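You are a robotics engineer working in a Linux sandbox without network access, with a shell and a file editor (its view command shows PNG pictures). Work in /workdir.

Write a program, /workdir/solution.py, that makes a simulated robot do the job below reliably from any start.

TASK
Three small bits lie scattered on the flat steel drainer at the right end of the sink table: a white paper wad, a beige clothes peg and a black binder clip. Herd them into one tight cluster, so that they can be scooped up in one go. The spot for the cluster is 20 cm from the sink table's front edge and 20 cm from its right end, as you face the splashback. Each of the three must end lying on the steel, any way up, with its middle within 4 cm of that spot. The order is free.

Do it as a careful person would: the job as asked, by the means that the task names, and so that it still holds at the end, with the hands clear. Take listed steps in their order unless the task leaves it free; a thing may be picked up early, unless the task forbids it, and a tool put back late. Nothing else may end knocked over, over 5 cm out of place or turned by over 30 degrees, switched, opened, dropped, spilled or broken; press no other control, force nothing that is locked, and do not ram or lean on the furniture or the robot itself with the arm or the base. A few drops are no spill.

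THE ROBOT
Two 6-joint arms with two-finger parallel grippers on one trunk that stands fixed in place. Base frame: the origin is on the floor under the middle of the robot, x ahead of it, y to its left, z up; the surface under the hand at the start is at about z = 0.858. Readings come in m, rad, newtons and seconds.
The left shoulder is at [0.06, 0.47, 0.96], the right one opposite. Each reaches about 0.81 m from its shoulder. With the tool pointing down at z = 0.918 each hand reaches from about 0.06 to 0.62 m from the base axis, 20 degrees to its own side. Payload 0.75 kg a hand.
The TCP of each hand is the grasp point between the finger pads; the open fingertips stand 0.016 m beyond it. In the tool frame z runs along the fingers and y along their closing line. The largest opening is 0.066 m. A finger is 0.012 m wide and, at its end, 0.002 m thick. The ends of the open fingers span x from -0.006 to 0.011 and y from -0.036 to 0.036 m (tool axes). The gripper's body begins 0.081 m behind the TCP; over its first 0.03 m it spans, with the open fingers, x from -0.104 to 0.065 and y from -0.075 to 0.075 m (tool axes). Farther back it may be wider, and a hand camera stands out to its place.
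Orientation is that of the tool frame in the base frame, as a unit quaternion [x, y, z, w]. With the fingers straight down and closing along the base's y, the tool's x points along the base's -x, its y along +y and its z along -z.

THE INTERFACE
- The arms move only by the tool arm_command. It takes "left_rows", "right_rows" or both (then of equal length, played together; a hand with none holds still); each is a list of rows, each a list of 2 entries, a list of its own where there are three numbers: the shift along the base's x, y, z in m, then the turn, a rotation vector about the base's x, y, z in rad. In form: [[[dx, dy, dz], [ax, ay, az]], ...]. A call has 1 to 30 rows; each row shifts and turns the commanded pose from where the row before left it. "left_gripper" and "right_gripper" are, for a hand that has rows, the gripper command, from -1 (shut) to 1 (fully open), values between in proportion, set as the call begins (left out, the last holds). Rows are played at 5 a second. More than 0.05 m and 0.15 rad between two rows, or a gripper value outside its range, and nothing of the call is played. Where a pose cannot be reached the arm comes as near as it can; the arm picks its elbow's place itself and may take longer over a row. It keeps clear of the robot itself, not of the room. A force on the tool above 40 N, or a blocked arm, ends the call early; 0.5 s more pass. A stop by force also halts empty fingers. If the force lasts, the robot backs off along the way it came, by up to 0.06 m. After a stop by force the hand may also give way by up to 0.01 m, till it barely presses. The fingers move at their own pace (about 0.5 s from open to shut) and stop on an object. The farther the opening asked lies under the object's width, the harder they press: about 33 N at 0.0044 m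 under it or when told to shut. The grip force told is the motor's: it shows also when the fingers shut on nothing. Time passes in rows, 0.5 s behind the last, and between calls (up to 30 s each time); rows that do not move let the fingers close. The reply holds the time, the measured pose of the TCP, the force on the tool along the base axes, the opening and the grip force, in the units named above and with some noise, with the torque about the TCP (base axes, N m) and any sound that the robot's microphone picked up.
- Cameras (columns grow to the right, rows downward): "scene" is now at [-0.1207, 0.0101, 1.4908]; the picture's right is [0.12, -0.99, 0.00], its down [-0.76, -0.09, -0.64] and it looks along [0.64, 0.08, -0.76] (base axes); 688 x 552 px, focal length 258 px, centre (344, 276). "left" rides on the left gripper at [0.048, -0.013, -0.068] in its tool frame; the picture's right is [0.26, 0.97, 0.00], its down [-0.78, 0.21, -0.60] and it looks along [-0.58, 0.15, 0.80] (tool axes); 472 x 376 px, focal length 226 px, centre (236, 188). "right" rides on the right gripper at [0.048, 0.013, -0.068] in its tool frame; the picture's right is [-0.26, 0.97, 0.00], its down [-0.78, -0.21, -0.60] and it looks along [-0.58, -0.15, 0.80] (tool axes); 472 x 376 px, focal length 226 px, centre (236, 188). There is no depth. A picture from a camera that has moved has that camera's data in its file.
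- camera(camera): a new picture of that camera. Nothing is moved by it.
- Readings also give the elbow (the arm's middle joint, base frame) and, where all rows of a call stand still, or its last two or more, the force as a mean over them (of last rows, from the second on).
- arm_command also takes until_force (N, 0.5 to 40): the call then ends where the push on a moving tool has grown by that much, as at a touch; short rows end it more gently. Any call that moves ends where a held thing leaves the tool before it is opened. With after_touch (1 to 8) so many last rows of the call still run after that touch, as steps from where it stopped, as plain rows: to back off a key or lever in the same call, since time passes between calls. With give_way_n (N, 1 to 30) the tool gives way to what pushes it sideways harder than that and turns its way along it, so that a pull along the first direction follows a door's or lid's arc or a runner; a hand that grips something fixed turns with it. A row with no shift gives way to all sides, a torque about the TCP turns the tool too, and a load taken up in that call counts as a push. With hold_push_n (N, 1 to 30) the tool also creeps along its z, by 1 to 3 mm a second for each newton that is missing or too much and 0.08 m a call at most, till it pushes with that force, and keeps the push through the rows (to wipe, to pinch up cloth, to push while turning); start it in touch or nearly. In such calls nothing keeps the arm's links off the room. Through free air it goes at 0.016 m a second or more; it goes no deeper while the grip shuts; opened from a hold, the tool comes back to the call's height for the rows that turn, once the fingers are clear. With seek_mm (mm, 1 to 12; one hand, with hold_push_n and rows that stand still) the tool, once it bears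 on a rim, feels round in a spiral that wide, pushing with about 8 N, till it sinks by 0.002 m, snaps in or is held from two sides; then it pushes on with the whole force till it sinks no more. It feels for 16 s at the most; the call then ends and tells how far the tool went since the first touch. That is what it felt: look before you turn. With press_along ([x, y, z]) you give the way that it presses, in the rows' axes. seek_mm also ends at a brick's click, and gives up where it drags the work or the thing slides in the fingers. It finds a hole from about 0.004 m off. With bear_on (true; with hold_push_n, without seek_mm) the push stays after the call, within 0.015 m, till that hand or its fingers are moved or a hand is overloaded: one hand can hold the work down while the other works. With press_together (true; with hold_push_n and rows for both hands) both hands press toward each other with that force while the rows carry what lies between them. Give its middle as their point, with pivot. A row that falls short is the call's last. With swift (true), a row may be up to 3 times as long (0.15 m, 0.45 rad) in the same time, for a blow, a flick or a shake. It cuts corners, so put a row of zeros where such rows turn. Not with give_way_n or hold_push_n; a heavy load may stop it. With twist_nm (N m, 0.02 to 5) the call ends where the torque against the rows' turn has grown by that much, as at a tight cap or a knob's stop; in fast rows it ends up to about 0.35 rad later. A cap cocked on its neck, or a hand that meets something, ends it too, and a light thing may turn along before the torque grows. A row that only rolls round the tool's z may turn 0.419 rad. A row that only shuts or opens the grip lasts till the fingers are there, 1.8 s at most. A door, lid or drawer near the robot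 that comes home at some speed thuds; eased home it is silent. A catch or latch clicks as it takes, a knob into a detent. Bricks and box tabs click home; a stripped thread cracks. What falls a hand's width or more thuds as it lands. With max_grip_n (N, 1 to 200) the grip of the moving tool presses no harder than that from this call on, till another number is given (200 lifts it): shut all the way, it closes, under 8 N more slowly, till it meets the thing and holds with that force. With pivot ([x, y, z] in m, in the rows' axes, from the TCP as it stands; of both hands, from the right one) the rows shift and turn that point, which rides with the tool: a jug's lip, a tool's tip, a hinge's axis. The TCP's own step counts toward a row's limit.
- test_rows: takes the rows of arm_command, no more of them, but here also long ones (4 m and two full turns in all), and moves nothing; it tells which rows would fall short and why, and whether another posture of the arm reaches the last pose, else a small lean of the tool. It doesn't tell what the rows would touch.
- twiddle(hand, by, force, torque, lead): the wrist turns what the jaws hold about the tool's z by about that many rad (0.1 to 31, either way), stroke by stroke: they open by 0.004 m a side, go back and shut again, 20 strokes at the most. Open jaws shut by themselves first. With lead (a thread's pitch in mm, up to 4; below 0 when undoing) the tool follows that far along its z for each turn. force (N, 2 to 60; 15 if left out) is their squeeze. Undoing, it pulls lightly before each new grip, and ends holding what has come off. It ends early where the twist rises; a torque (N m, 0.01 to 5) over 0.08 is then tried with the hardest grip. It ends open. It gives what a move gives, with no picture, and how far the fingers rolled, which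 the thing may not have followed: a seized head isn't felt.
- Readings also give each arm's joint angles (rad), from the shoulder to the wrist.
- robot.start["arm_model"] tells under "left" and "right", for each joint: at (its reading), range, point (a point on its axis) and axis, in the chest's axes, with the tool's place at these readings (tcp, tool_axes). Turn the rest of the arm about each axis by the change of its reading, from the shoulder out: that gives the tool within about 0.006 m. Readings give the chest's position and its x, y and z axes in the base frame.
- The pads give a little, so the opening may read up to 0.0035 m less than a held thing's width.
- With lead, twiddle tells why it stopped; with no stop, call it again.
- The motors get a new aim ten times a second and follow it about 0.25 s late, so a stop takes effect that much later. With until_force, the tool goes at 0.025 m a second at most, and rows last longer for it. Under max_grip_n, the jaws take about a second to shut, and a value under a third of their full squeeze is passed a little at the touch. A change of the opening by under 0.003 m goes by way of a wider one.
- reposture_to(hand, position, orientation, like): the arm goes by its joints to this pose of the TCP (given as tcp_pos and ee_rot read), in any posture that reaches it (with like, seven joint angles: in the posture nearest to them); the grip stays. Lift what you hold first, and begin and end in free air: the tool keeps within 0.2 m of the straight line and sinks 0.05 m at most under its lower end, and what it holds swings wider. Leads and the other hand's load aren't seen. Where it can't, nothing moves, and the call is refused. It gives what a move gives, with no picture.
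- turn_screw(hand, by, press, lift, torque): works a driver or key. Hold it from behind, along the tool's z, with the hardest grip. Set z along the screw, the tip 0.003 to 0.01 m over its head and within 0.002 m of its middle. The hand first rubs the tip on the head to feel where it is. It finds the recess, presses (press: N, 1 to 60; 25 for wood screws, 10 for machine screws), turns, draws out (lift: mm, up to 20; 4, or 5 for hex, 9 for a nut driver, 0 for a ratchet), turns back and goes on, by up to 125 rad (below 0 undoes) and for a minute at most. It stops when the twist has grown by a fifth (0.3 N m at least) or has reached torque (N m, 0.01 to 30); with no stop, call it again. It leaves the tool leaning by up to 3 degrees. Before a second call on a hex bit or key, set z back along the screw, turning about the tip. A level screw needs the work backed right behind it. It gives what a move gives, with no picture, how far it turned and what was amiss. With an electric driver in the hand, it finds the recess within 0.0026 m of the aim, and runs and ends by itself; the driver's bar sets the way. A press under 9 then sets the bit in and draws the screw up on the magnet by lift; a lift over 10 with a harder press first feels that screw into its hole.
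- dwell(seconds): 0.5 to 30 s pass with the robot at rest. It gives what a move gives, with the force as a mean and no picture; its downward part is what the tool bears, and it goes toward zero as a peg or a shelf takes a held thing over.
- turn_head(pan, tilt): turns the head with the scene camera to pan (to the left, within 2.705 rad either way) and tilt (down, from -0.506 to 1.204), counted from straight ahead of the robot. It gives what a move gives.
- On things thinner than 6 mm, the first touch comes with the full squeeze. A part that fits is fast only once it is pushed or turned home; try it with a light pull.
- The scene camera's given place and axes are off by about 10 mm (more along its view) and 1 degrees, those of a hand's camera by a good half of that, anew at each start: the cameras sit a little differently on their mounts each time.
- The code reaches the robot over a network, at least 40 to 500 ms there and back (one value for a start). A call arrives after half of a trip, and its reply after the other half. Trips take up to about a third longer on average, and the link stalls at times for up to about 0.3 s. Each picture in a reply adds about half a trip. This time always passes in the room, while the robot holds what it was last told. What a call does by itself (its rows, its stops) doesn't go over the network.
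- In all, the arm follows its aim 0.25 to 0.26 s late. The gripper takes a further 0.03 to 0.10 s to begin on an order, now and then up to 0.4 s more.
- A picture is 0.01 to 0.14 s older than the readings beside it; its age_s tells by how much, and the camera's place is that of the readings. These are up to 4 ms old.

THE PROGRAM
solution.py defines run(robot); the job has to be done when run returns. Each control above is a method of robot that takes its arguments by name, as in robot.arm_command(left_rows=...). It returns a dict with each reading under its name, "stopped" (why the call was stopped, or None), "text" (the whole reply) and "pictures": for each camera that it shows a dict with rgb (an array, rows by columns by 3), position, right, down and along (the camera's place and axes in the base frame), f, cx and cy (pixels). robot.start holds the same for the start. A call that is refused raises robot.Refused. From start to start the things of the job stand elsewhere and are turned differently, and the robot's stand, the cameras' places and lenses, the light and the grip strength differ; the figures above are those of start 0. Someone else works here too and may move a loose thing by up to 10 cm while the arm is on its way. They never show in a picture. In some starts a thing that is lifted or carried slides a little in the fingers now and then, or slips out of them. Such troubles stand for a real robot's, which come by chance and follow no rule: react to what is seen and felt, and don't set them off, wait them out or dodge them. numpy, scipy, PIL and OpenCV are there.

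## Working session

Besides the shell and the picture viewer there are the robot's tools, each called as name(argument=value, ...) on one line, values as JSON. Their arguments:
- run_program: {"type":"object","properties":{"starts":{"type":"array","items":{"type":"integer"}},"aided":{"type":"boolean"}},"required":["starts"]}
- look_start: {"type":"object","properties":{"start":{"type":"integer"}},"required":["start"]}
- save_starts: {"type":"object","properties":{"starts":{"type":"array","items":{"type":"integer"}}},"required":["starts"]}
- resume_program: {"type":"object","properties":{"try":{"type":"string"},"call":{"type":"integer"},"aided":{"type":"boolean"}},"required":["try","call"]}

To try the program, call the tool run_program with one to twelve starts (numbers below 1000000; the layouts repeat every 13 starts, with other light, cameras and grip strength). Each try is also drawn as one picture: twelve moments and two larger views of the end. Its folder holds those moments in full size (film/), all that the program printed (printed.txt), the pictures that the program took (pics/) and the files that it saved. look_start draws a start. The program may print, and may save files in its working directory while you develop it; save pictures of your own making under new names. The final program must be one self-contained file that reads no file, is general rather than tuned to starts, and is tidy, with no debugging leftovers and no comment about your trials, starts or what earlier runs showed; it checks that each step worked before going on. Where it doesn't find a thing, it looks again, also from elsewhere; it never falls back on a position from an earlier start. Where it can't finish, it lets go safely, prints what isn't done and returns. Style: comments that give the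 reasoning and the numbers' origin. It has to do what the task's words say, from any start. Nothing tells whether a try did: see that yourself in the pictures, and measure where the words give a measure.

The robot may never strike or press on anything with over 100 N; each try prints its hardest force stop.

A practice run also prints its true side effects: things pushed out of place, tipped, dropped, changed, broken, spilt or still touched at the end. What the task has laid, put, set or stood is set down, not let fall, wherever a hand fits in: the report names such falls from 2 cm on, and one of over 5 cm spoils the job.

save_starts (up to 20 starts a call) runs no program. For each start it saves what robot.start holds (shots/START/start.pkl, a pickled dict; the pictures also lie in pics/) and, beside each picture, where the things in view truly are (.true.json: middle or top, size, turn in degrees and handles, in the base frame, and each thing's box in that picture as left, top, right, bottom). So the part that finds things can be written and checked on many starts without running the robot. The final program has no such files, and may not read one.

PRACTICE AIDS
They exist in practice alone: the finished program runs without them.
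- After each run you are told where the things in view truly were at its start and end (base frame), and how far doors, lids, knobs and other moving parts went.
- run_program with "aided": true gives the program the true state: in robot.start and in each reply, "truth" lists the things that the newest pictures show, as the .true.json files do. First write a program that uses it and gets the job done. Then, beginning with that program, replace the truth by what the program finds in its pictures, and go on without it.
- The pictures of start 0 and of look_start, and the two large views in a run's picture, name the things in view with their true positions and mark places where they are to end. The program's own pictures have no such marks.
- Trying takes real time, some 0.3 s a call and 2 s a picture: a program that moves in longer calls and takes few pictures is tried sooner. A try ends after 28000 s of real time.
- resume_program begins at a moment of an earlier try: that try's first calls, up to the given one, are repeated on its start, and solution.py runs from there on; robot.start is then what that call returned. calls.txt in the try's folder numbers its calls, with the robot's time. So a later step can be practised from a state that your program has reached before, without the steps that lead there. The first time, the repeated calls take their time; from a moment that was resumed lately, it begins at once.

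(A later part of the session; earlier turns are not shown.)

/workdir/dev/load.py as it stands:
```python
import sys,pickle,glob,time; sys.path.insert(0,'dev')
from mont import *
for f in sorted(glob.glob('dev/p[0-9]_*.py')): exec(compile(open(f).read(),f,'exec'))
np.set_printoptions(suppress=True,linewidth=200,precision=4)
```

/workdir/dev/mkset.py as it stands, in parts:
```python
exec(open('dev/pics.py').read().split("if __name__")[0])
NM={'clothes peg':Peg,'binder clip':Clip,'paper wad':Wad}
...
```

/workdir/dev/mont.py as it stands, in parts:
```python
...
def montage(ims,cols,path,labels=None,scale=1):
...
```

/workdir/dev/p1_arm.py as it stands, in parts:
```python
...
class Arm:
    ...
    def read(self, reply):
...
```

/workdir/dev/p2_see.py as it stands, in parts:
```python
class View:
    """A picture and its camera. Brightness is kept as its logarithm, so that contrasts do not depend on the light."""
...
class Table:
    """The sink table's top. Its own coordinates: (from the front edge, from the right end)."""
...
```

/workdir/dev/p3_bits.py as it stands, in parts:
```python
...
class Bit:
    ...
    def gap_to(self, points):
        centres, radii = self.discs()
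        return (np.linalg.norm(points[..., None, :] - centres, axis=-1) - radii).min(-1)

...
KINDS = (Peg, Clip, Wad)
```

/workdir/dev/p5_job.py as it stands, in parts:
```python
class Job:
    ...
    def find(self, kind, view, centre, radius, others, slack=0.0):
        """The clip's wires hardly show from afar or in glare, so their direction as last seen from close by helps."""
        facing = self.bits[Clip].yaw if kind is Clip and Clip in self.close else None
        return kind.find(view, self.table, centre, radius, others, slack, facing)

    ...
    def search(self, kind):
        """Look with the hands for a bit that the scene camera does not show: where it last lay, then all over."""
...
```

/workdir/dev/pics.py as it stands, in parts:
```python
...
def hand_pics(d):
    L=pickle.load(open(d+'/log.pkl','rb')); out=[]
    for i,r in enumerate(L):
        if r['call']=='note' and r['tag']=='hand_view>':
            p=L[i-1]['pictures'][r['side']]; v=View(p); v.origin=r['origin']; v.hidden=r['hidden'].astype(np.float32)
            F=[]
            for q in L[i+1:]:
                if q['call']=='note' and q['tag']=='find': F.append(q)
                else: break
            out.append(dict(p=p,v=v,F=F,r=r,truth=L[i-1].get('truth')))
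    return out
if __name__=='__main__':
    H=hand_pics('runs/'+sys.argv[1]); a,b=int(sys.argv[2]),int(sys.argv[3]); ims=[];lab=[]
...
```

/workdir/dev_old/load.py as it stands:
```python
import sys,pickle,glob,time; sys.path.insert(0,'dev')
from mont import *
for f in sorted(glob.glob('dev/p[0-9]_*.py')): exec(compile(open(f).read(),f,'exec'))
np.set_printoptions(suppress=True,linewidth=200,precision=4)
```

```bash
cd /workdir && python dev/rep.py '013_start10407' | cut -c1-200; python dev/rep.py '013_*' | grep -c INTRUDER; python dev/rep.py '013_*' | grep -E 'INTRUDER|==|LOST|STOP'; grep -H afresh runs/013_*/printed.txt
```

```text
== runs/013_start10407
 survey Peg [-99. 182.] 132 0.77 Clip [-180.  189.] -127 0.97 Wad [-142.  -19.] 0 0.61
  look left Peg [ 4. -2.] 0.58 off [0. 0.]
  INTRUDER ['Wad']
  Peg l h260 L80 lean0 z-0.2 F20 low [-1.  4.] 0.54 dz[-1,-1,0,1,-2,-1,0,-1,0,3] dy[0,-2,5,-1,-2,2,-1,-1,2,0] miss [-1. -6.] s0.65 yaw 54>-90 true [-1.  4.]2 
 survey Peg [-120.  104.] 168 0.66 Clip [-180.  190.] -130 0.97 Wad [-142.  -18.] 0 0.61
  look left Peg [1. 1.] 0.67 off [ 3.5 -1.5]
  Peg l h295 L80 lean5 z0.2 F19 low [0. 4.] 0.58 dz[-1,0,-1,0,0,-1,4] dy[0,-1,1,-1,0,1,1] miss [ -5. -15.] s0.63 yaw 55>73 true [-1.  4.]2 
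  Peg l h315 L77 lean22 z0.7 F16 low [0. 5.] 0.48 dz[-1,-1,0,-1,0,0,5] dy[0,0,0,0,0,0,0] miss [ -7. -23.] s0.63 yaw 53>53 true [-1.  4.]2 
  look left Peg [0. 1.] 0.68 off [ 4.5 -1. ]
 survey Peg [-72. -34.] 6 0.62 Clip [-180.  189.] -127 0.97 Wad [-142.  -19.] 0 0.60
  look right Peg [ 8. -8.] 0.67 off [ 3.5 -1.5]
  Peg r h65 L52 lean0 z-1.1 F19 low [-1.  4.] 0.37 dz[-1,0,0,-1,1,1] dy[2,-1,1,-1,1,-1] miss [-0.  4.] s0.68 yaw -55>-83 true [ 4. -4.]2 
  Peg r h285 L46 lean0 z-1.7 F13 low [-4.  4.] 0.65 dz[0,0,2,-1,0,-1] dy[-2,1,1,0,-1,-1] miss [ 3. -8.] s0.67 yaw 57>77 true [ 8. -2.]5 
  Peg r h55 L65 lean0 z-1.1 F17 low [-4.  8.] 0.44 dz[-1,2,-1,-1,0,1,1] dy[0,0,1,0,1,1,-1] miss [-3. 11.] s0.69 yaw -53>-75 true [ 3. -4.]3 
  Peg r h285 L60 lean3 z-1.7 F12 low [-5.  4.] 0.65 dz[-1,1,3,0,1,-1] dy[-1,1,0,1,-1,0] miss [ 2. -9.] s0.63 yaw 55>69 true [ 6. -3.]6 
  Peg r h50 L35 lean0 z-1.1 F14 low [-2.  5.] 0.43 dz[-1,1,0,0,0] dy[0,0,1,0,0] miss [-0.  7.] s0.71 yaw -56>-74 true [ 3. -4.]2 
 survey Peg [  3. -10.] 154 0.66 Clip [-180.  190.] -130 0.97 Wad [-142.  -19.] 0 0.62
  look left Clip [1. 1.] 0.66 off [ 4.5 -1. ]
  Clip l h310 L82 lean0 z-0.3 F15 low [-2.  3.] 0.64 dz[2,0,0,1,-1,0,0,1,-1,1] dy[0,1,-3,1,0,0,1,-1,1,-2] miss [-2.  9.] s0.64 yaw 110>127 true [0. 7.]-1 
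  Clip l h310 L82 lean0 z-0.7 F20 low [-1.  1.] 0.72 dz[0,-1,1,1,-1,-1,3] dy[1,0,0,0,1,-1,0] miss [1. 2.] s0.69 yaw 127>127 true [-2.  2.]-1 
  Clip l h315 L82 lean15 z0.1 F18 low [-2.  6.] 0.75 dz[-1,-1,1,-1,0,0,5] dy[0,1,0,0,0,-1,1] miss [-4. 10.] s0.75 yaw 122>122 true [-0.  7.]-2 P
  Clip l h315 L22 lean19 z0.3 F15 low [ 2. -2.] 0.73 dz[-1,0,-1,1,4] dy[2,0,1,-1,0] miss [ 2. -1.] s0.80 yaw 122>122 true [-2.  4.]-4 P
 survey Peg [  2. -13.] 158 0.59 Clip [10.  7.] 86 0.92 Wad [-142.  -19.] 0 0.61
  look right Peg [9. 1.] 0.54 Clip [2. 3.] 0.74 off [11.5 -9.5]
  Clip r h240 L10 lean14 z-0.5 F14 low none dz[3,-1,1,2,-1] dy[0,0,0,0,0] miss [ 3. -6.] s0.63 yaw -154>-147 true [ 5. -0.]6 P
 survey Peg [ -1. -19.] 170 0.54 Clip [-3. -1.] 94 0.96 Wad [-142.  -19.] 0 0.61
  look right Peg [-3. -3.] 0.61 Clip [-3. -2.] 0.84 off [16.5 -7.8]
  look right Wad [0. 2.] 0.80 off [ 13.8 -10.3]
  Wad r h5 L82 lean0 z-1.5 F15 low [-2.  3.] 0.69 dz[-2,1,0,0,0,-1,2] dy[-2,0,-1,0,1,-1,2] miss [ 2. -4.] s0.88 true [6. 1.] 
  Wad r h40 L46 lean0 z-1.8 F16 low [-2.  3.] 0.86 dz[-2,2,-1,-1,2] dy[0,-1,1,1,0] miss [0. 5.] s0.86 true [2. 0.] PC
  Wad r h320 L22 lean0 z-1.7 F10 low [-0.  3.] 0.68 dz[2,1,1,0,1] dy[0,4,-3,2,-2] miss [-2. -6.] s0.50 true [8. 1.] PC
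 survey Peg [ -3. -19.] 176 0.54 Clip [ 8. -5.] 87 0.96 Wad [-15.  -1.] 0 0.76
4
== runs/013_start10407
  INTRUDER ['Wad']
== runs/013_start59
== runs/013_start60
  INTRUDER ['Wad']
== runs/013_start61
== runs/013_start62
== runs/013_start63
  INTRUDER ['Wad']
== runs/013_start64
  INTRUDER ['Clip']
== runs/013_start65
```

```bash
cd /workdir && python - <<'E'
import pickle,numpy as np
np.set_printoptions(suppress=True,precision=3,linewidth=200)
for d in ('runs/012_start10407',):
    L=pickle.load(open(d+'/log.pkl','rb')); last={}
    for i,r in enumerate(L[:330]):
        for t in r.get('truth',[]) or []:
            if t['name'] in ('binder clip','clothes peg'):
                c=np.array(t['centre'][:3])
                if t['name'] not in last or np.linalg.norm(c-last[t['name']])>.002: print(i,r['call'],t['name'],c,t['yaw'])
                last[t['name']]=c
        if r['call']=='note' and r['tag']=='push<': print(i,'push',r['kind'],r['start'],r['end'],round(np.degrees(r['heading'])))
        if r['call']=='note' and r['tag']=='touch>': print(i,'touch',r['tip'])
E
python dev/rep.py '013_start64' | cut -c1-200
```

```text
0 start clothes peg [0.299 0.113 0.863] 134.0
0 start binder clip [0.227 0.134 0.866] -36.0
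10 arm_command binder clip [0.274 0.049 0.866] -45.0
16 push Peg [0.301 0.161] [0.282 0.053] 260
27 touch [0.247 0.159 0.858]
41 arm_command clothes peg [0.295 0.103 0.863] 139.0
43 arm_command clothes peg [0.287 0.083 0.863] 152.0
45 arm_command clothes peg [0.282 0.059 0.863] 168.0
45 arm_command binder clip [0.272 0.033 0.866] -66.0
47 arm_command clothes peg [0.279 0.034 0.863] 168.0
47 arm_command binder clip [0.269 0.015 0.866] -88.0
60 push Peg [0.256 0.079] [ 0.301 -0.018] 295
71 touch [0.26  0.077 0.858]
79 arm_command clothes peg [0.281 0.029 0.863] 174.0
79 arm_command binder clip [0.268 0.008 0.866] -93.0
81 arm_command clothes peg [0.286 0.008 0.863] 179.0
81 arm_command binder clip [ 0.269 -0.014  0.866] -91.0
83 arm_command clothes peg [ 0.29  -0.019  0.863] 172.0
83 arm_command binder clip [ 0.267 -0.039  0.866] -98.0
85 arm_command clothes peg [ 0.291 -0.041  0.863] 151.0
85 arm_command binder clip [ 0.263 -0.05   0.866] -110.0
105 push Peg [ 0.258 -0.058] [ 0.321 -0.006] 40
116 touch [ 0.264 -0.062  0.869]
117 arm_command binder clip [ 0.262 -0.048  0.866] -110.0
147 push Peg [ 0.256 -0.054] [ 0.341 -0.005] 30
154 touch [ 0.263 -0.058  0.869]
155 arm_command binder clip [ 0.261 -0.045  0.866] -109.0
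187 push Peg [ 0.247 -0.049] [ 0.343 -0.003] 25
226 push Peg [ 0.286 -0.068] [ 0.307 -0.032] 60
239 touch [ 0.303 -0.078  0.856]
247 arm_command clothes peg [ 0.295 -0.033  0.863] 158.0
249 arm_command clothes peg [ 0.298 -0.022  0.863] 175.0
263 push Peg [0.261 0.02 ] [ 0.311 -0.051] 305
277 touch [0.276 0.011 0.856]
285 arm_command clothes peg [ 0.302 -0.031  0.863] 179.0
287 arm_command clothes peg [ 0.311 -0.058  0.863] 171.0
287 arm_command binder clip [ 0.256 -0.053  0.866] -125.0
289 arm_command clothes peg [ 0.318 -0.081  0.863] 165.0
289 arm_command binder clip [ 0.255 -0.055  0.866] -130.0
303 push Peg [ 0.325 -0.106] [ 0.332 -0.066] 80
318 touch [ 0.341 -0.115  0.856]
326 arm_command clothes peg [ 0.318 -0.075  0.863] 176.0
328 arm_command clothes peg [ 0.316 -0.062  0.863] -165.0
== runs/013_start64
 survey Peg [ 31. 173.] 4 0.54 Clip [-51. 184.] 163 0.81 Wad [-144.  -21.] 0 0.67
  INTRUDER ['Clip']
  look left Peg [ -3. -17.] 0.65 off [0. 0.]
 survey Peg [ 31. 173.] 4 0.53 Clip [-51. 183.] 163 0.81 Wad [-144.  -21.] 0 0.67
  Peg l h265 L82 lean8 z2.7 F18 low [ 0. -1.] 0.71 dz[0,2,-4,4,-1,-1,-1,0,0,2] dy[-1,1,0,0,1,-2,0,0,0,2] miss [ 1. -4.] s0.66 yaw -77>-89 true [-1. -2.]3 
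  Peg l h265 L82 lean23 z3.6 F17 low [-1. -0.] 0.74 dz[-1,-1,0,-1,0,2,3] dy[-2,1,0,0,0,0,1] miss [-1. -1.] s0.68 yaw -89>-85 true [-2. -2.]1 
  Peg l h265 L27 lean27 z4.8 F14 low [-1.  1.] 0.74 dz[-2,0,1,1,2] dy[-1,0,-1,1,1] miss [-3.  1.] s0.66 yaw -85>-79 true [-2. -2.]3 
 survey Peg [  9. -13.] 4 0.52 Clip [-51. 183.] 153 0.80 Wad [-144.  -20.] 0 0.68
  look left Clip [ 1. -1.] 0.62 off [ -3. -17.]
  Clip l h290 L82 lean0 z0.6 F22 low [-2.  0.] 0.60 dz[0,-2,1,-1,0,0,1,0,0,0] dy[-1,-2,2,0,-1,1,-1,1,-1,1] miss [ 1. -1.] s0.62 yaw -127>-123 true [ 1. -2.]3 
  Clip l h290 L82 lean12 z2.3 F15 low [-1. -1.] 0.67 dz[0,-1,0,0,0,0,3] dy[-1,0,0,-1,1,-1,0] miss [ 0. -3.] s0.78 yaw -123>-120 true [-1. -3.]3 P
  Clip l h315 L22 lean19 z3.5 F14 low [-5. -3.] 0.68 dz[-1,1,1,2,-1] dy[-1,1,-2,0,1] miss [7. 1.] s0.61 yaw -145>-142 true [-0. -3.]4 P
 survey Peg [ 12. -12.] 2 0.53 Clip [20.  8.] 170 0.89 Wad [-144.  -20.] 0 0.67
  look right Wad [10. -6.] 0.86 off [ -3. -17.]
  Wad r h5 L82 lean2 z-3.6 F19 low [-3.  0.] 0.56 dz[-1,1,0,-1,0,0,1] dy[-1,-1,1,0,0,-1,2] miss [-4. -2.] s0.80 true [ 3. -2.] 
  Wad r h20 L46 lean10 z-3.2 F16 low [-3.  3.] 0.60 dz[0,-1,-1,0,1] dy[1,-1,-1,0,0] miss [-2.  3.] s0.66 true [ 2. -2.] PC
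  Wad r h345 L10 lean11 z-2.8 F17 low [-3.  2.] 0.39 dz[0,0,-1,2] dy[-1,0,0,2] miss [-6. -1.] s0.41 true [ 2. -2.] PC
 survey Peg [ 12. -13.] 4 0.51 Clip [20.  8.] 170 0.89 Wad [-18.  -2.] 0 0.67
```

```bash
cd /workdir && cat dev/pics.py | head -30; cat > dev/t23.py <<'E'
exec(open('dev/pics.py').read().split("if __name__")[0])
K={k.__name__:k for k in KINDS}
d='runs/012_start10407'; L=pickle.load(open(d+'/log.pkl','rb'))
pic=hv=T=None
for i,r in enumerate(L[:230]):
    if r['call']=='camera': pic=list(r['pictures'].values())[0]
    if r['call']!='note': continue
    if r['tag']=='survey>': T=Table(r['corner'],r['yaw'])
    if r['tag']=='hand_view>': hv=r
    if r['tag']=='look>':
        v=View(pic); v.origin=hv['origin'].copy(); v.hidden=hv['hidden'].astype(np.float32)
        B={**r['bits'],**r['seen']}; known=[K[k](b[0],b[1]) for k,b in B.items()]
        for k in B:
            if k in r['seen']: continue
            f=K[k].find(v,T,B['Peg'][0],.07,known,-.012)
            print(i,k,f and (f.xy,round(float(f.score),2),round(min(b.gap_to(f.xy) for b in known),3)))
E
python dev/t23.py
```

```text
exec(open('dev/load.py').read())
def draw(im,v,b,col):
    c,r=b.discs()
    for ci,ri in zip(c,r):
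        P=v.project(np.c_[ci+ri*unit(np.linspace(0,6.3,16)),np.full(16,STEEL_Z+.005)]-v.origin,v.axes)
        cv2.polylines(im,[(np.clip(P,-2000,2000)*16).astype(np.int32)],True,col,1,cv2.LINE_AA,4)
KK={k.__name__:k for k in KINDS}
def hand_pics(d):
    L=pickle.load(open(d+'/log.pkl','rb')); out=[]
    for i,r in enumerate(L):
        if r['call']=='note' and r['tag']=='hand_view>':
            p=L[i-1]['pictures'][r['side']]; v=View(p); v.origin=r['origin']; v.hidden=r['hidden'].astype(np.float32)
            F=[]
            for q in L[i+1:]:
                if q['call']=='note' and q['tag']=='find': F.append(q)
                else: break
            out.append(dict(p=p,v=v,F=F,r=r,truth=L[i-1].get('truth')))
    return out
if __name__=='__main__':
    H=hand_pics('runs/'+sys.argv[1]); a,b=int(sys.argv[2]),int(sys.argv[3]); ims=[];lab=[]
    for n,h in list(enumerate(H))[a:b]:
        im=h['p']['rgb'].copy()
        if len(sys.argv)<5:
            for f in h['F']:
                if f['got']: draw(im,h['v'],KK[f['kind']](*f['got']),(0,255,0))
        ims.append(im[:260,60:420]); lab.append(f"{n} "+' '.join(f['kind'][0]+('%.2f'%f['got'][2] if f['got'] else '-') for f in h['F']))
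    print(len(H)); montage(ims,5,'pics/v.png',lab)
15 Clip None
15 Wad None
59 Clip (array([0.2534, 0.0192]), 0.81, np.float64(0.017))
59 Wad None
97 Clip (array([ 0.2487, -0.0419]), 0.66, np.float64(0.016))
97 Wad (array([ 0.2277, -0.0264]), 0.45, np.float64(0.026))
104 Clip (array([ 0.2492, -0.0414]), 0.75, np.float64(0.016))
140 Clip (array([ 0.2574, -0.0325]), 0.7, np.float64(0.012))
140 Wad (array([ 0.2654, -0.074 ]), 0.72, np.float64(0.006))
146 Clip (array([ 0.2539, -0.0325]), 0.67, np.float64(0.012))
146 Wad (array([ 0.2609, -0.075 ]), 0.85, np.float64(0.003))
180 Clip (array([ 0.2496, -0.0322]), 0.69, np.float64(0.017))
180 Wad (array([ 0.2661, -0.0772]), 0.52, np.float64(0.005))
186 Clip (array([ 0.2541, -0.0322]), 0.69, np.float64(0.012))
186 Wad (array([ 0.2481, -0.0292]), 0.34, np.float64(0.012))
```

```bash
cd /workdir && cat dev/p[0-9]_*.py > solution.py && python -c "import solution" && awk 'length>120{print FILENAME": "FNR}' solution.py; cp solution.py dev/final_v2.py; diff dev/final_v1.py solution.py; python -m pyflakes solution.py 2>&1 | head; grep -nE 'open\(|pickle|truth|imwrite|save' solution.py
```

```text
95a96
>         self.floor_limit = np.inf    # how high it may read at the next touch, going by that one
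874c875
<         """Look down at a bit from between the open fingers; returns it and its neighbours, or nothing.
---
>         """Look down at a bit from between the open fingers. Returns it and its neighbours, and the intruders.
894,895c895,904
<                 return seen
<         return {}
---
>                 unseen = [other for other in self.bits if other not in seen]
>                 return seen, [other for other in unseen if self.intrudes(other, view, bit, others)]
>         return {}, []
> 
>     def intrudes(self, kind, view, near, known):
>         """Whether a bit that should lie elsewhere shows within a stroke of this one: somebody has put it there.
> 
>         Rims, shadows and glints pass for a bit too easily, so it must lie 12 mm clear of the edges and known bits."""
>         found = self.find(kind, view, near.xy, 0.07, known, slack=-0.012)
>         return found is not None and all(bit.gap_to(found.xy) > 0.012 for bit in known)
903c912
<         seen = self.look(arm, rot, kind, before[kind].xy, 0.045)
---
>         seen, intruders = self.look(arm, rot, kind, before[kind].xy, 0.045)
905c914
<         if not seen or any(np.linalg.norm(miss) > 0.015 for miss in misses):
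---
>         if not seen or intruders or any(np.linalg.norm(miss) > 0.015 for miss in misses):
907c916
<             if any(np.linalg.norm(self.bits[other].xy - before[other].xy) > 0.006 for other in {kind, *seen}):
---
>             if any(np.linalg.norm(self.bits[each].xy - before[each].xy) > 0.006 for each in {kind, *seen, *intruders}):
949a959,960
>         # A bit is 10 mm high or more. The readings err by less, and change by under 7 mm from one touch to the next.
>         limit, arm.floor_limit = min(arm.floor_limit, 0.0105), np.inf
955,956d965
<             if height > 0.0105:    # more than the readings' error, and about a bit's height
<                 raise Blocked("the fingers landed on something")
958c967,969
<                 arm.floor = height
---
>                 if height > limit:
>                     raise Blocked("the fingers landed on something")
>                 arm.floor, arm.floor_limit = height, height + 0.007
999c1010
<         """See where a stroke has left things. False if its bit is not to be seen."""
---
>         """See where a stroke has left things. False if its bit is not to be seen, or another has turned up."""
1006,1008c1017
<             seen = self.look(stroke.arm, stroke.rot, kind, centre, radius)
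<             if not seen:
<                 return False
---
>             seen, intruders = self.look(stroke.arm, stroke.rot, kind, centre, radius)
1009a1019,1020
>             if not seen or intruders:
>                 return False
1053c1064
<         for _ in range(15):    # three rounds would do if nothing went amiss
---
>         for _ in range(20):    # three rounds would do if nothing went amiss
python3.13: No module named pyflakes
```

run_program(starts=[20020,21321,22622,23923,25224,26525,27826,29127,30428,31729,33030,34331])

```text
start 20020: the program ran to its end; ended at 420 s after 188 calls; force stops 0; side effects: none; picture: runs/014_start20020/film.png
truly, at the start (base frame, m): paper wad middle [0.257, -0.042, 0.862], turned -108.0 degrees; drainer top [0.54, -0.02, 0.858], turned -90.0 degrees; clothes peg middle [0.426, 0.067, 0.863], turned 160.0 degrees; binder clip middle [0.231, 0.218, 0.866], turned 31.0 degrees
truly, at the end (base frame, m): paper wad middle [0.577, 0.001, 0.861], turned -54.0 degrees; drainer top [0.54, -0.02, 0.858], turned -90.0 degrees; clothes peg middle [0.407, -0.05, 0.863], turned 178.0 degrees; binder clip middle [0.392, -0.017, 0.866], turned -2.0 degrees; roller brush middle [0.435, 0.429, 0.712], turned to 0.0 degrees (shut 0.0, open 360.0)
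truly, parts that move: roller brush turns from 0 (shut) to 360 (open) degrees: 0 at the start, 0 to 0 on the way, 0 at the end
Done: the clothes peg lies 2.5 cm from the spot.
Done: the binder clip lies 1.4 cm from the spot.
Not done: the paper wad lies 17.3 cm from the spot.

start 21321: the program ran to its end; ended at 509 s after 282 calls; force stops 0; side effects: none; picture: runs/014_start21321/film.png
truly, at the start (base frame, m): paper wad middle [0.257, -0.042, 0.862], turned -108.0 degrees; drainer top [0.54, -0.02, 0.858], turned -90.0 degrees; clothes peg middle [0.539, 0.104, 0.863], turned 156.0 degrees; binder clip middle [0.318, 0.081, 0.866], turned 46.0 degrees
truly, at the end (base frame, m): paper wad middle [0.389, -0.039, 0.862], turned -57.0 degrees; drainer top [0.54, -0.02, 0.858], turned -90.0 degrees; clothes peg middle [0.421, -0.023, 0.863], turned -54.0 degrees; binder clip middle [0.402, -0.034, 0.866], turned 35.0 degrees; roller brush middle [0.435, 0.429, 0.712], turned to 0.0 degrees (shut 0.0, open 360.0)
truly, parts that move: roller brush turns from 0 (shut) to 360 (open) degrees: 0 at the start, 0 to 0 on the way, 0 at the end
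Done: the clothes peg lies 2.0 cm from the spot.
Done: the binder clip lies 0.8 cm from the spot.
Done: the paper wad lies 1.7 cm from the spot.

start 22622: the program ran to its end; ended at 364 s after 183 calls; force stops 0; side effects: none; picture: runs/014_start22622/film.png
truly, at the start (base frame, m): paper wad middle [0.307, -0.042, 0.862], turned -108.0 degrees; drainer top [0.59, -0.02, 0.858], turned -90.0 degrees; clothes peg middle [0.516, 0.095, 0.863], turned 137.0 degrees; binder clip middle [0.271, 0.13, 0.866], turned 27.0 degrees
truly, at the end (base frame, m): paper wad middle [0.436, -0.029, 0.862], turned -59.0 degrees; drainer top [0.59, -0.02, 0.858], turned -90.0 degrees; clothes peg middle [0.467, -0.041, 0.863], turned -172.0 degrees; binder clip middle [0.455, -0.006, 0.866], turned 11.0 degrees; roller brush middle [0.485, 0.429, 0.712], turned to 0.0 degrees (shut 0.0, open 360.0)
truly, parts that move: roller brush turns from 0 (shut) to 360 (open) degrees: 0 at the start, 0 to 0 on the way, 0 at the end
Done: the clothes peg lies 1.7 cm from the spot.
Done: the binder clip lies 2.0 cm from the spot.
Done: the paper wad lies 2.1 cm from the spot.

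start 23923: the program ran to its end; ended at 418 s after 209 calls; force stops 0; side effects: none; picture: runs/014_start23923/film.png
truly, at the start (base frame, m): drainer top [0.54, -0.02, 0.858], turned -90.0 degrees; clothes peg middle [0.448, 0.125, 0.863], turned 96.0 degrees; binder clip middle [0.271, 0.134, 0.866], turned 100.0 degrees; roller brush middle [0.435, 0.429, 0.712], turned to 0.0 degrees (shut 0.0, open 360.0)
truly, at the end (base frame, m): paper wad middle [0.397, -0.028, 0.862], turned -99.0 degrees; drainer top [0.54, -0.02, 0.858], turned -90.0 degrees; clothes peg middle [0.401, -0.051, 0.863], turned -127.0 degrees; binder clip middle [0.407, -0.002, 0.866], turned 107.0 degrees; roller brush middle [0.435, 0.429, 0.712], turned to 0.0 degrees (shut 0.0, open 360.0)
truly, parts that move: roller brush turns from 0 (shut) to 360 (open) degrees: 0 at the start, 0 to 0 on the way, 0 at the end
Done: the clothes peg lies 2.5 cm from the spot.
Done: the binder clip lies 2.4 cm from the spot.
Done: the paper wad lies 0.4 cm from the spot.

start 25224: the program ran to its end; ended at 365 s after 183 calls; force stops 0; side effects: none; picture: runs/014_start25224/film.png
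truly, at the start (base frame, m): drainer top [0.54, -0.02, 0.858], turned -90.0 degrees; clothes peg middle [0.423, 0.138, 0.863], turned -81.0 degrees; binder clip middle [0.327, 0.11, 0.866], turned 105.0 degrees
truly, at the end (base frame, m): paper wad middle [0.387, -0.015, 0.862], turned -79.0 degrees; drainer top [0.54, -0.02, 0.858], turned -90.0 degrees; clothes peg middle [0.39, -0.036, 0.863], turned 54.0 degrees; binder clip middle [0.417, -0.033, 0.866], turned 128.0 degrees; roller brush middle [0.435, 0.429, 0.712], turned to 0.0 degrees (shut 0.0, open 360.0)
truly, parts that move: roller brush turns from 0 (shut) to 360 (open) degrees: 0 at the start, 0 to 0 on the way, 0 at the end
Done: the clothes peg lies 1.3 cm from the spot.
Done: the binder clip lies 1.5 cm from the spot.
Done: the paper wad lies 2.2 cm from the spot.

start 26525: the program ran to its end; ended at 325 s after 159 calls; force stops 0; side effects: none; picture: runs/014_start26525/film.png
truly, at the start (base frame, m): drainer top [0.54, -0.02, 0.858], turned -90.0 degrees; clothes peg middle [0.493, 0.088, 0.863], turned 152.0 degrees; binder clip middle [0.243, 0.089, 0.866], turned 125.0 degrees
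truly, at the end (base frame, m): paper wad middle [0.39, -0.045, 0.862], turned -79.0 degrees; drainer top [0.54, -0.02, 0.858], turned -90.0 degrees; clothes peg middle [0.43, -0.034, 0.863], turned 175.0 degrees; binder clip middle [0.401, -0.011, 0.866], turned 134.0 degrees; roller brush middle [0.435, 0.429, 0.712], turned to 0.0 degrees (shut 0.0, open 360.0)
truly, parts that move: roller brush turns from 0 (shut) to 360 (open) degrees: 0 at the start, 0 to 0 on the way, 0 at the end
Done: the clothes peg lies 2.8 cm from the spot.
Done: the binder clip lies 1.7 cm from the spot.
Done: the paper wad lies 1.8 cm from the spot.

start 27826: the program ran to its end; ended at 271 s after 132 calls; force stops 0; side effects: none; picture: runs/014_start27826/film.png
truly, at the start (base frame, m): drainer top [0.54, -0.02, 0.858], turned -90.0 degrees; clothes peg middle [0.468, 0.157, 0.863], turned 110.0 degrees; binder clip middle [0.317, 0.049, 0.866], turned 120.0 degrees
truly, at the end (base frame, m): paper wad middle [0.387, -0.026, 0.862], turned -62.0 degrees; drainer top [0.54, -0.02, 0.858], turned -90.0 degrees; clothes peg middle [0.404, -0.007, 0.863], turned 173.0 degrees; binder clip middle [0.41, -0.043, 0.866], turned 160.0 degrees; roller brush middle [0.435, 0.429, 0.712], turned to 0.0 degrees (shut 0.0, open 360.0)
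truly, parts that move: roller brush turns from 0 (shut) to 360 (open) degrees: 0 at the start, 0 to 0 on the way, 0 at the end
Done: the clothes peg lies 1.7 cm from the spot.
Done: the binder clip lies 1.7 cm from the spot.
Done: the paper wad lies 1.6 cm from the spot.

start 29127: the program ran to its end; ended at 635 s after 316 calls; force stops 0; side effects: none; picture: runs/014_start29127/film.png
truly, at the start (base frame, m): paper wad middle [0.257, -0.092, 0.862], turned -108.0 degrees; drainer top [0.54, -0.07, 0.858], turned -90.0 degrees; clothes peg middle [0.299, 0.113, 0.863], turned 134.0 degrees; binder clip middle [0.227, 0.134, 0.866], turned -36.0 degrees; roller brush middle [0.435, 0.379, 0.712], turned to 0.0 degrees (shut 0.0, open 360.0)
truly, at the end (base frame, m): paper wad middle [0.395, -0.062, 0.862], turned -83.0 degrees; drainer top [0.54, -0.07, 0.858], turned -90.0 degrees; clothes peg middle [0.405, -0.091, 0.863], turned 172.0 degrees; binder clip middle [0.418, -0.058, 0.866], turned -7.0 degrees; roller brush middle [0.435, 0.379, 0.712], turned to 0.0 degrees (shut 0.0, open 360.0)
truly, parts that move: roller brush turns from 0 (shut) to 360 (open) degrees: 0 at the start, 0 to 0 on the way, 0 at the end
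Done: the clothes peg lies 1.3 cm from the spot.
Done: the binder clip lies 2.3 cm from the spot.
Done: the paper wad lies 1.9 cm from the spot.

start 30428: the program ran to its end; ended at 324 s after 157 calls; force stops 0; side effects: none; picture: runs/014_start30428/film.png
truly, at the start (base frame, m): paper wad middle [0.257, -0.042, 0.862], turned -108.0 degrees; drainer top [0.54, -0.02, 0.858], turned -90.0 degrees; clothes peg middle [0.311, 0.017, 0.863], turned -162.0 degrees; binder clip middle [0.228, 0.154, 0.866], turned 94.0 degrees
truly, at the end (base frame, m): drainer top [0.54, -0.02, 0.858], turned -90.0 degrees; clothes peg middle [0.415, -0.045, 0.863], turned -101.0 degrees; binder clip middle [0.383, -0.016, 0.866], turned 98.0 degrees; roller brush middle [0.435, 0.429, 0.712], turned to 0.0 degrees (shut 0.0, open 360.0)
truly, parts that move: roller brush turns from 0 (shut) to 360 (open) degrees: 0 at the start, 0 to 0 on the way, 0 at the end
Done: the clothes peg lies 2.3 cm from the spot.
Done: the binder clip lies 2.3 cm from the spot.
Done: the paper wad lies 2.3 cm from the spot.

start 31729: the program ran to its end; ended at 417 s after 192 calls; force stops 0; side effects: none; picture: runs/014_start31729/film.png
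truly, at the start (base frame, m): paper wad middle [0.307, 0.008, 0.862], turned -108.0 degrees; drainer top [0.59, 0.03, 0.858], turned -90.0 degrees; clothes peg middle [0.523, 0.105, 0.863], turned 52.0 degrees; binder clip middle [0.39, 0.1, 0.866], turned -104.0 degrees; roller brush middle [0.485, 0.479, 0.712], turned to 0.0 degrees (shut 0.0, open 360.0)
truly, at the end (base frame, m): paper wad middle [0.437, 0.031, 0.862], turned 59.0 degrees; drainer top [0.59, 0.03, 0.858], turned -90.0 degrees; clothes peg middle [0.48, 0.026, 0.863], turned -26.0 degrees; binder clip middle [0.46, 0.01, 0.866], turned -117.0 degrees; roller brush middle [0.485, 0.479, 0.712], turned to 0.0 degrees (shut 0.0, open 360.0)
truly, parts that move: roller brush turns from 0 (shut) to 360 (open) degrees: 0 at the start, 0 to 0 on the way, 0 at the end
Done: the clothes peg lies 2.4 cm from the spot.
Done: the binder clip lies 1.5 cm from the spot.
Done: the paper wad lies 2.3 cm from the spot.

start 33030: the program ran to its end; ended at 319 s after 159 calls; force stops 0; side effects: none; picture: runs/014_start33030/film.png
truly, at the start (base frame, m): paper wad middle [0.257, -0.042, 0.862], turned -108.0 degrees; drainer top [0.54, -0.02, 0.858], turned -90.0 degrees; clothes peg middle [0.456, 0.159, 0.863], turned 136.0 degrees; binder clip middle [0.332, 0.15, 0.866], turned 24.0 degrees; roller brush middle [0.435, 0.429, 0.712], turned to 0.0 degrees (shut 0.0, open 360.0)
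truly, at the end (base frame, m): paper wad middle [0.389, -0.036, 0.862], turned -72.0 degrees; drainer top [0.54, -0.02, 0.858], turned -90.0 degrees; clothes peg middle [0.396, -0.01, 0.863], turned 179.0 degrees; binder clip middle [0.413, -0.046, 0.866], turned 19.0 degrees; roller brush middle [0.435, 0.429, 0.712], turned to 0.0 degrees (shut 0.0, open 360.0)
truly, parts that move: roller brush turns from 0 (shut) to 360 (open) degrees: 0 at the start, 0 to 0 on the way, 0 at the end
Done: the clothes peg lies 1.8 cm from the spot.
Done: the binder clip lies 2.0 cm from the spot.
Done: the paper wad lies 1.5 cm from the spot.

start 34331: the program ran to its end; ended at 256 s after 122 calls; force stops 0; side effects: none; picture: runs/014_start34331/film.png
truly, at the start (base frame, m): paper wad middle [0.257, -0.092, 0.862], turned -108.0 degrees; drainer top [0.54, -0.07, 0.858], turned -90.0 degrees; clothes peg middle [0.445, 0.077, 0.863], turned 153.0 degrees; binder clip middle [0.299, 0.0, 0.866], turned -61.0 degrees
truly, at the end (base frame, m): drainer top [0.54, -0.07, 0.858], turned -90.0 degrees; clothes peg middle [0.404, -0.057, 0.863], turned -172.0 degrees; binder clip middle [0.4, -0.092, 0.866], turned -40.0 degrees; roller brush middle [0.435, 0.379, 0.712], turned to 0.0 degrees (shut 0.0, open 360.0)
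truly, parts that move: roller brush turns from 0 (shut) to 360 (open) degrees: 0 at the start, 0 to 0 on the way, 0 at the end
Done: the clothes peg lies 2.0 cm from the spot.
Done: the binder clip lies 1.4 cm from the spot.
Done: the paper wad lies 1.4 cm from the spot.
```

View /workdir/runs/014_start20020/film.png

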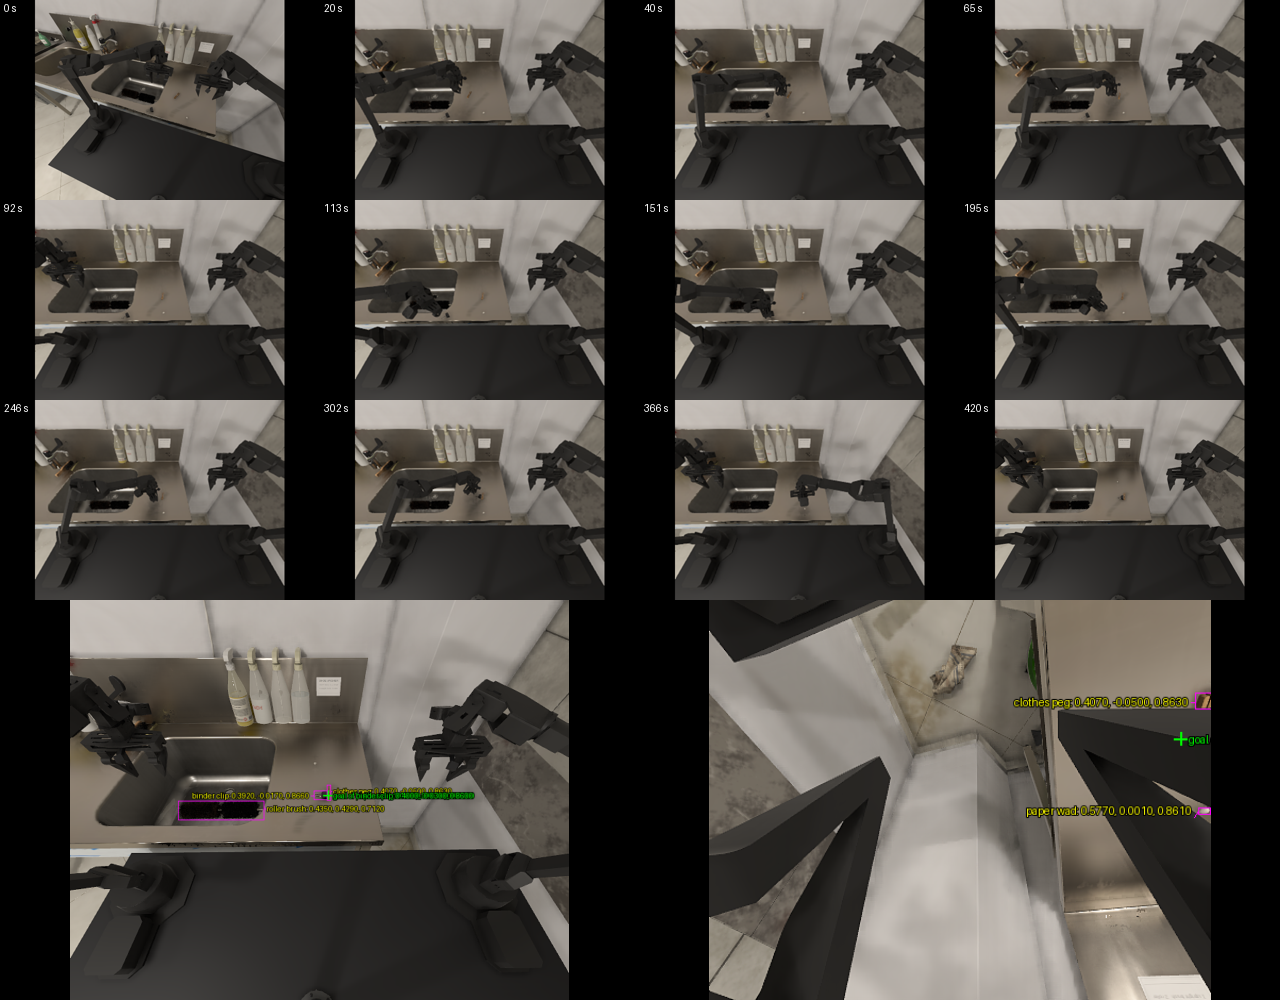

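```bash
cd /workdir && ls runs/014_start20020 runs/014_start20020/pics | head -90 | tr '\n' ' '; echo; tail -n 75 runs/014_start20020/calls.txt | cut -c1-170; cat dev/ends.py; cat dev/mont.py
```

```text
runs/014_start20020: calls.txt film film.png pics printed.txt solution.py  runs/014_start20020/pics: 000_left.json 000_left.png 000_right.json 000_right.png 000_scene.json 000_scene.png 005_scene.json 005_scene.png 009_left.json 009_left.png 015_scene.json 015_scene.png 024_left.json 024_left.png 036_left.json 036_left.png 044_left.json 044_left.png 053_left.json 053_left.png 058_scene.json 058_scene.png 064_left.json 064_left.png 080_left.json 080_left.png 093_left.json 093_left.png 104_left.json 104_left.png 115_left.json 115_left.png 125_left.json 125_left.png 136_left.json 136_left.png 143_left.json 143_left.png 152_left.json 152_left.png 156_scene.json 156_scene.png 159_left.json 159_left.png 166_left.json 166_left.png 173_left.json 173_left.png 178_scene.json 178_scene.png 181_right.json 181_right.png 189_right.json 189_right.png 199_right.json 199_right.png 201_right.json 201_right.png 207_right.json 207_right.png 217_right.json 217_right.png 222_right.json 222_right.png 226_scene.json 226_scene.png 
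114 266.2 s arm_command
115 268.7 s arm_command
116 271.1 s arm_command
117 272.9 s arm_command
118 274.9 s arm_command
119 276.5 s arm_command
120 276.9 s camera
121 279.9 s arm_command
122 285.7 s arm_command
123 287.0 s turn_head
124 287.3 s camera
125 292.6 s arm_command
126 295.1 s arm_command
127 295.4 s camera
128 298.1 s arm_command
129 300.1 s arm_command
130 302.5 s arm_command
131 304.3 s arm_command
132 306.0 s arm_command
133 306.3 s camera
134 308.2 s arm_command
135 310.5 s arm_command
136 312.9 s arm_command
137 314.8 s arm_command
138 316.8 s arm_command
139 318.4 s arm_command
140 318.8 s camera
141 321.8 s arm_command
142 326.1 s arm_command
143 327.4 s turn_head
144 327.7 s camera
145 335.1 s arm_command
146 337.5 s arm_command
147 337.8 s camera
148 340.3 s arm_command
149 342.4 s arm_command
150 344.8 s arm_command
151 346.4 s arm_command
152 348.3 s arm_command
153 349.9 s arm_command
154 350.2 s camera
155 352.3 s arm_command
156 354.7 s arm_command
157 357.1 s arm_command
158 359.6 s arm_command
159 362.0 s arm_command
160 363.8 s arm_command
161 365.9 s arm_command
162 367.6 s arm_command
163 367.9 s camera
164 370.8 s arm_command
165 371.1 s camera
166 373.6 s arm_command
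167 375.6 s arm_command
168 378.1 s arm_command
169 379.9 s arm_command
170 381.6 s arm_command
171 381.9 s camera
172 383.9 s arm_command
173 387.0 s arm_command
174 389.4 s arm_command
175 392.1 s arm_command
176 394.5 s arm_command
177 396.4 s arm_command
178 398.4 s arm_command
179 400.1 s arm_command
180 400.4 s camera
181 403.3 s arm_command
182 407.2 s arm_command
183 409.7 s arm_command
184 410.0 s camera
185 412.9 s arm_command
186 417.6 s arm_command
187 418.9 s turn_head
188 419.2 s camera
import sys,glob,json,os,numpy as np,cv2
sys.path.insert(0,'dev'); sys.path.insert(0,'.')
from mont import *
from PIL import Image
ims=[];lab=[]
for d in sorted(sum([glob.glob('runs/'+a) for a in sys.argv[1:]],[]),key=lambda d:int(d.split('start')[1])):
    P=sorted(p for p in glob.glob(d+'/pics/*.png') if 'scene' not in p)
    im=np.array(Image.open(P[-1]).convert('RGB')); ims.append(im[:270,56:416]); lab.append(d.split('start')[1]+' '+os.path.basename(P[-1])[:-4])
montage(ims,4,'pics/v.png',lab)
import sys,pickle,numpy as np,cv2
def montage(ims,cols,path,labels=None,scale=1):
    h,w=ims[0].shape[:2]; rows=-(-len(ims)//cols)
    W=np.zeros((rows*h,cols*w,3),np.uint8)
    for k,im in enumerate(ims):
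        im=np.ascontiguousarray(im)
        if labels: cv2.putText(im,str(labels[k]),(3,14),0,.5,(0,255,0),1)
        W[k//cols*h:k//cols*h+h,k%cols*w:k%cols*w+w]=im
    if scale!=1: W=cv2.resize(W,None,fx=scale,fy=scale,interpolation=cv2.INTER_AREA if scale<1 else cv2.INTER_CUBIC)
    cv2.imwrite(path,W[...,::-1])
```

```bash
cd /workdir && python - <<'E'
import sys,glob,json; sys.path.insert(0,'dev')
from mont import *
from PIL import Image
P=sorted(glob.glob('runs/014_start20020/pics/*_right.png'))[1:]
ims=[np.array(Image.open(p).convert('RGB')) for p in P]
for p in P:
    j=json.load(open(p[:-4]+'.json')); print(p[-13:],{k:np.round(v,3).tolist() for k,v in j.items() if k in('position','along','camera_position')} or j.keys())
montage(ims,4,'pics/v.png',[p[-13:-4] for p in P],scale=.85)
E
```

```text
181_right.png {'position': [0.295, -0.05, 0.978], 'along': [-0.583, 0.102, -0.806]}
189_right.png {'position': [0.275, -0.05, 0.942], 'along': [-0.586, 0.104, -0.803]}
199_right.png {'position': [0.376, -0.04, 0.978], 'along': [-0.586, 0.105, -0.804]}
201_right.png {'position': [0.33, -0.052, 0.977], 'along': [-0.588, 0.108, -0.802]}
207_right.png {'position': [0.309, -0.053, 0.942], 'along': [-0.6, -0.006, -0.8]}
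217_right.png {'position': [0.409, -0.026, 0.978], 'along': [-0.596, -0.003, -0.803]}
222_right.png {'position': [0.376, -0.064, 0.977], 'along': [-0.153, 0.58, -0.8]}
```

View /workdir/pics/v.png

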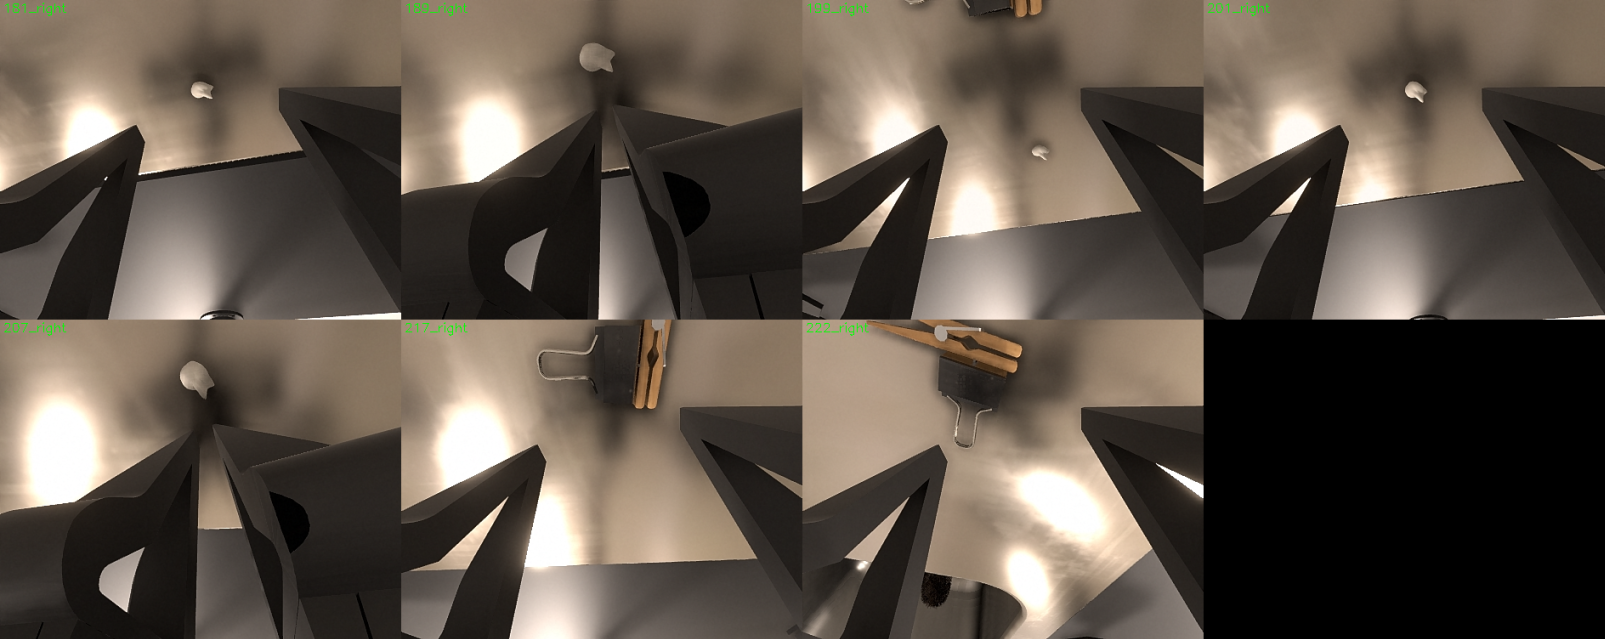

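```bash
cd /workdir && cat > solution.py <<'E'
import numpy as np
def run(robot):
    s=robot.start
    print('tcp',s['right_tcp_pos'],s['right_ee_rot'],'F',s['right_ft_force'],'w',s['right_width'],'g',s['right_grip_force'])
    r=robot.camera(camera='right')
    print([(t['name'],t.get('centre'),t.get('yaw'),t.get('size')) for t in r['truth'] if 'wad' in t['name']])
E
python dev/rep.py '00[6-9]_*' '01[023]_*' | grep -E '^  Wad' | awk '{print}' > pics/wad.txt; wc -l pics/wad.txt; python - <<'E'
import re
for l in open('/workdir/pics/wad.txt'):
    m=re.search(r'miss \[\s*(\S+)\s+(\S+?)\s*\]',l)
    if not m or abs(float(m[1]))>12 or abs(float(m[2]))>12: print(l.rstrip())
E
```

```text
118 pics/wad.txt
  Wad r h5 L82 lean0 z1.3 F20 low [ 2. -0.] 0.80 dz[-1,0,1,0,-1,1,1] dy[-2,2,-1,0,0,-1,3] miss [-47.  -9.] s0.71 true [-2. -3.]
  Wad r h305 L14 lean9 z1.6 F16 low [ 2. -4.] 0.41 dz[-1,4,0,-2] dy[-1,1,1,1] LOST PC
  Wad r h5 L82 lean0 z-1.2 F17 low [ 1. -2.] 0.81 dz[-1,1,0,1,-1,1,0] dy[0,0,0,-1,-1,1,-1] miss [-11.  17.] s0.55 true [-3.  1.] C
  Wad l h5 L82 lean6 z0.9 F19 low [-0.  3.] 0.76 dz[-1,0,-1,-1,0,0,3] dy[3,-4,1,2,1,0,-3] miss [-63. -10.] s0.41 true [ 2. -3.]
  Wad l h10 L82 lean6 z1.1 F15 low [0. 2.] 0.75 dz[-1,4,-2,-2,0,0,2] dy[1,-1,-1,3,-1,0,-3] miss [-67. -11.] s0.35 true [ 2. -3.] C
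  Wad l h15 L82 lean9 z1.1 F18 low [0. 3.] 0.73 dz[-1,3,-1,-1,-1,-1,3] dy[0,-2,0,2,0,1,-1] miss [-71. -10.] s0.38 true [ 2. -4.] C
  Wad l h15 L82 lean11 z1.8 F18 low [1. 4.] 0.62 dz[-1,4,-2,-2,-1,0,4] dy[2,-3,1,1,1,-1,-2] miss [-70.  -9.] s0.44 true [ 2. -5.] C
  Wad l h35 L82 lean6 z0.9 F17 low [-0.  2.] 1.05 dz[-1,2,0,-2,2,-2,0] dy[1,-1,0,1,-2,1,0] miss [-53.  13.] s0.39 true [ 3. -4.] PC
  Wad r h5 L82 lean0 z-0.3 F21 low [-0.  1.] 0.71 dz[-1,0,1,0,0,0,0] dy[-1,0,0,1,-2,2,-1] miss [-54.  -9.] s0.51 true [3. 2.]
  Wad r h5 L82 lean2 z-3.7 F19 low [-1.  1.] 0.66 dz[-2,0,1,-1,0,-1,2] dy[0,-2,1,0,-1,0,1] miss [-39. -10.] s0.65 true [10. -1.]
  Wad l h5 L82 lean5 z1.0 F18 low [-1.  2.] 0.86 dz[-2,0,0,0,0,-1,3] dy[2,-1,1,0,0,-1,-1] miss [-45. -13.] s0.47 true [ 2. -2.]
  Wad r h5 L82 lean2 z-3.5 F14 low [-1.  1.] 0.63 dz[-2,-1,1,-1,0,0,1] dy[-1,0,0,0,0,0,1] miss [-52. -10.] s0.49 true [ 9. -0.]
  Wad r h5 L82 lean0 z-1.8 F18 low [-2.  3.] 0.75 dz[-1,1,0,-1,0,0,1] dy[-1,0,1,-1,-1,1,0] miss [-46. -13.] s0.58 true [ 9. -2.] C
  Wad l h5 L82 lean4 z0.8 F14 low [0. 2.] 0.66 dz[0,0,-1,0,-1,0,3] dy[1,-2,2,1,0,0,-2] miss [-59. -13.] s0.36 true [ 2. -4.]
```

resume_program(try="014_start20020", call=175, aided=true)

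```text
start 20020: the program ran to its end; ended at 393 s after 1 calls; force stops 0; side effects: none; picture: runs/015_start20020/film.png
truly, at the start (base frame, m): paper wad middle [0.257, -0.042, 0.862], turned -108.0 degrees; drainer top [0.54, -0.02, 0.858], turned -90.0 degrees; clothes peg middle [0.426, 0.067, 0.863], turned 160.0 degrees; binder clip middle [0.231, 0.218, 0.866], turned 31.0 degrees
truly, at the end (base frame, m): clothes peg middle [0.407, -0.05, 0.863], turned 178.0 degrees; binder clip middle [0.392, -0.017, 0.866], turned -2.0 degrees; roller brush middle [0.435, 0.429, 0.712], turned to 0.0 degrees (shut 0.0, open 360.0)
truly, parts that move: roller brush turns from 0 (shut) to 360 (open) degrees: 0 at the start, 0 to 0 on the way, 0 at the end
tcp [0.3326, -0.0371, 0.877] [0.991, 0.131, 0.004, 0.001] F [-13.1, -18.6, -1.5] w 0.0088 g 0.1
[]
```

```bash
cd /workdir && cat > solution.py <<'E'
import numpy as np
def run(robot):
    s=robot.start
    print('tcp',s['right_tcp_pos'],s['right_ee_rot'],'F',s['right_ft_force'],'w',s['right_width'],'g',s['right_grip_force'])
    for c in ('right','scene'):
        r=robot.camera(camera=c)
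        print([(t['name'],t.get('centre'),t.get('yaw'),t.get('size')) for t in r['truth'] if 'wad' in t['name']])
E
ls runs/015_start20020/pics
```

```text
215_right.json
215_right.png
```

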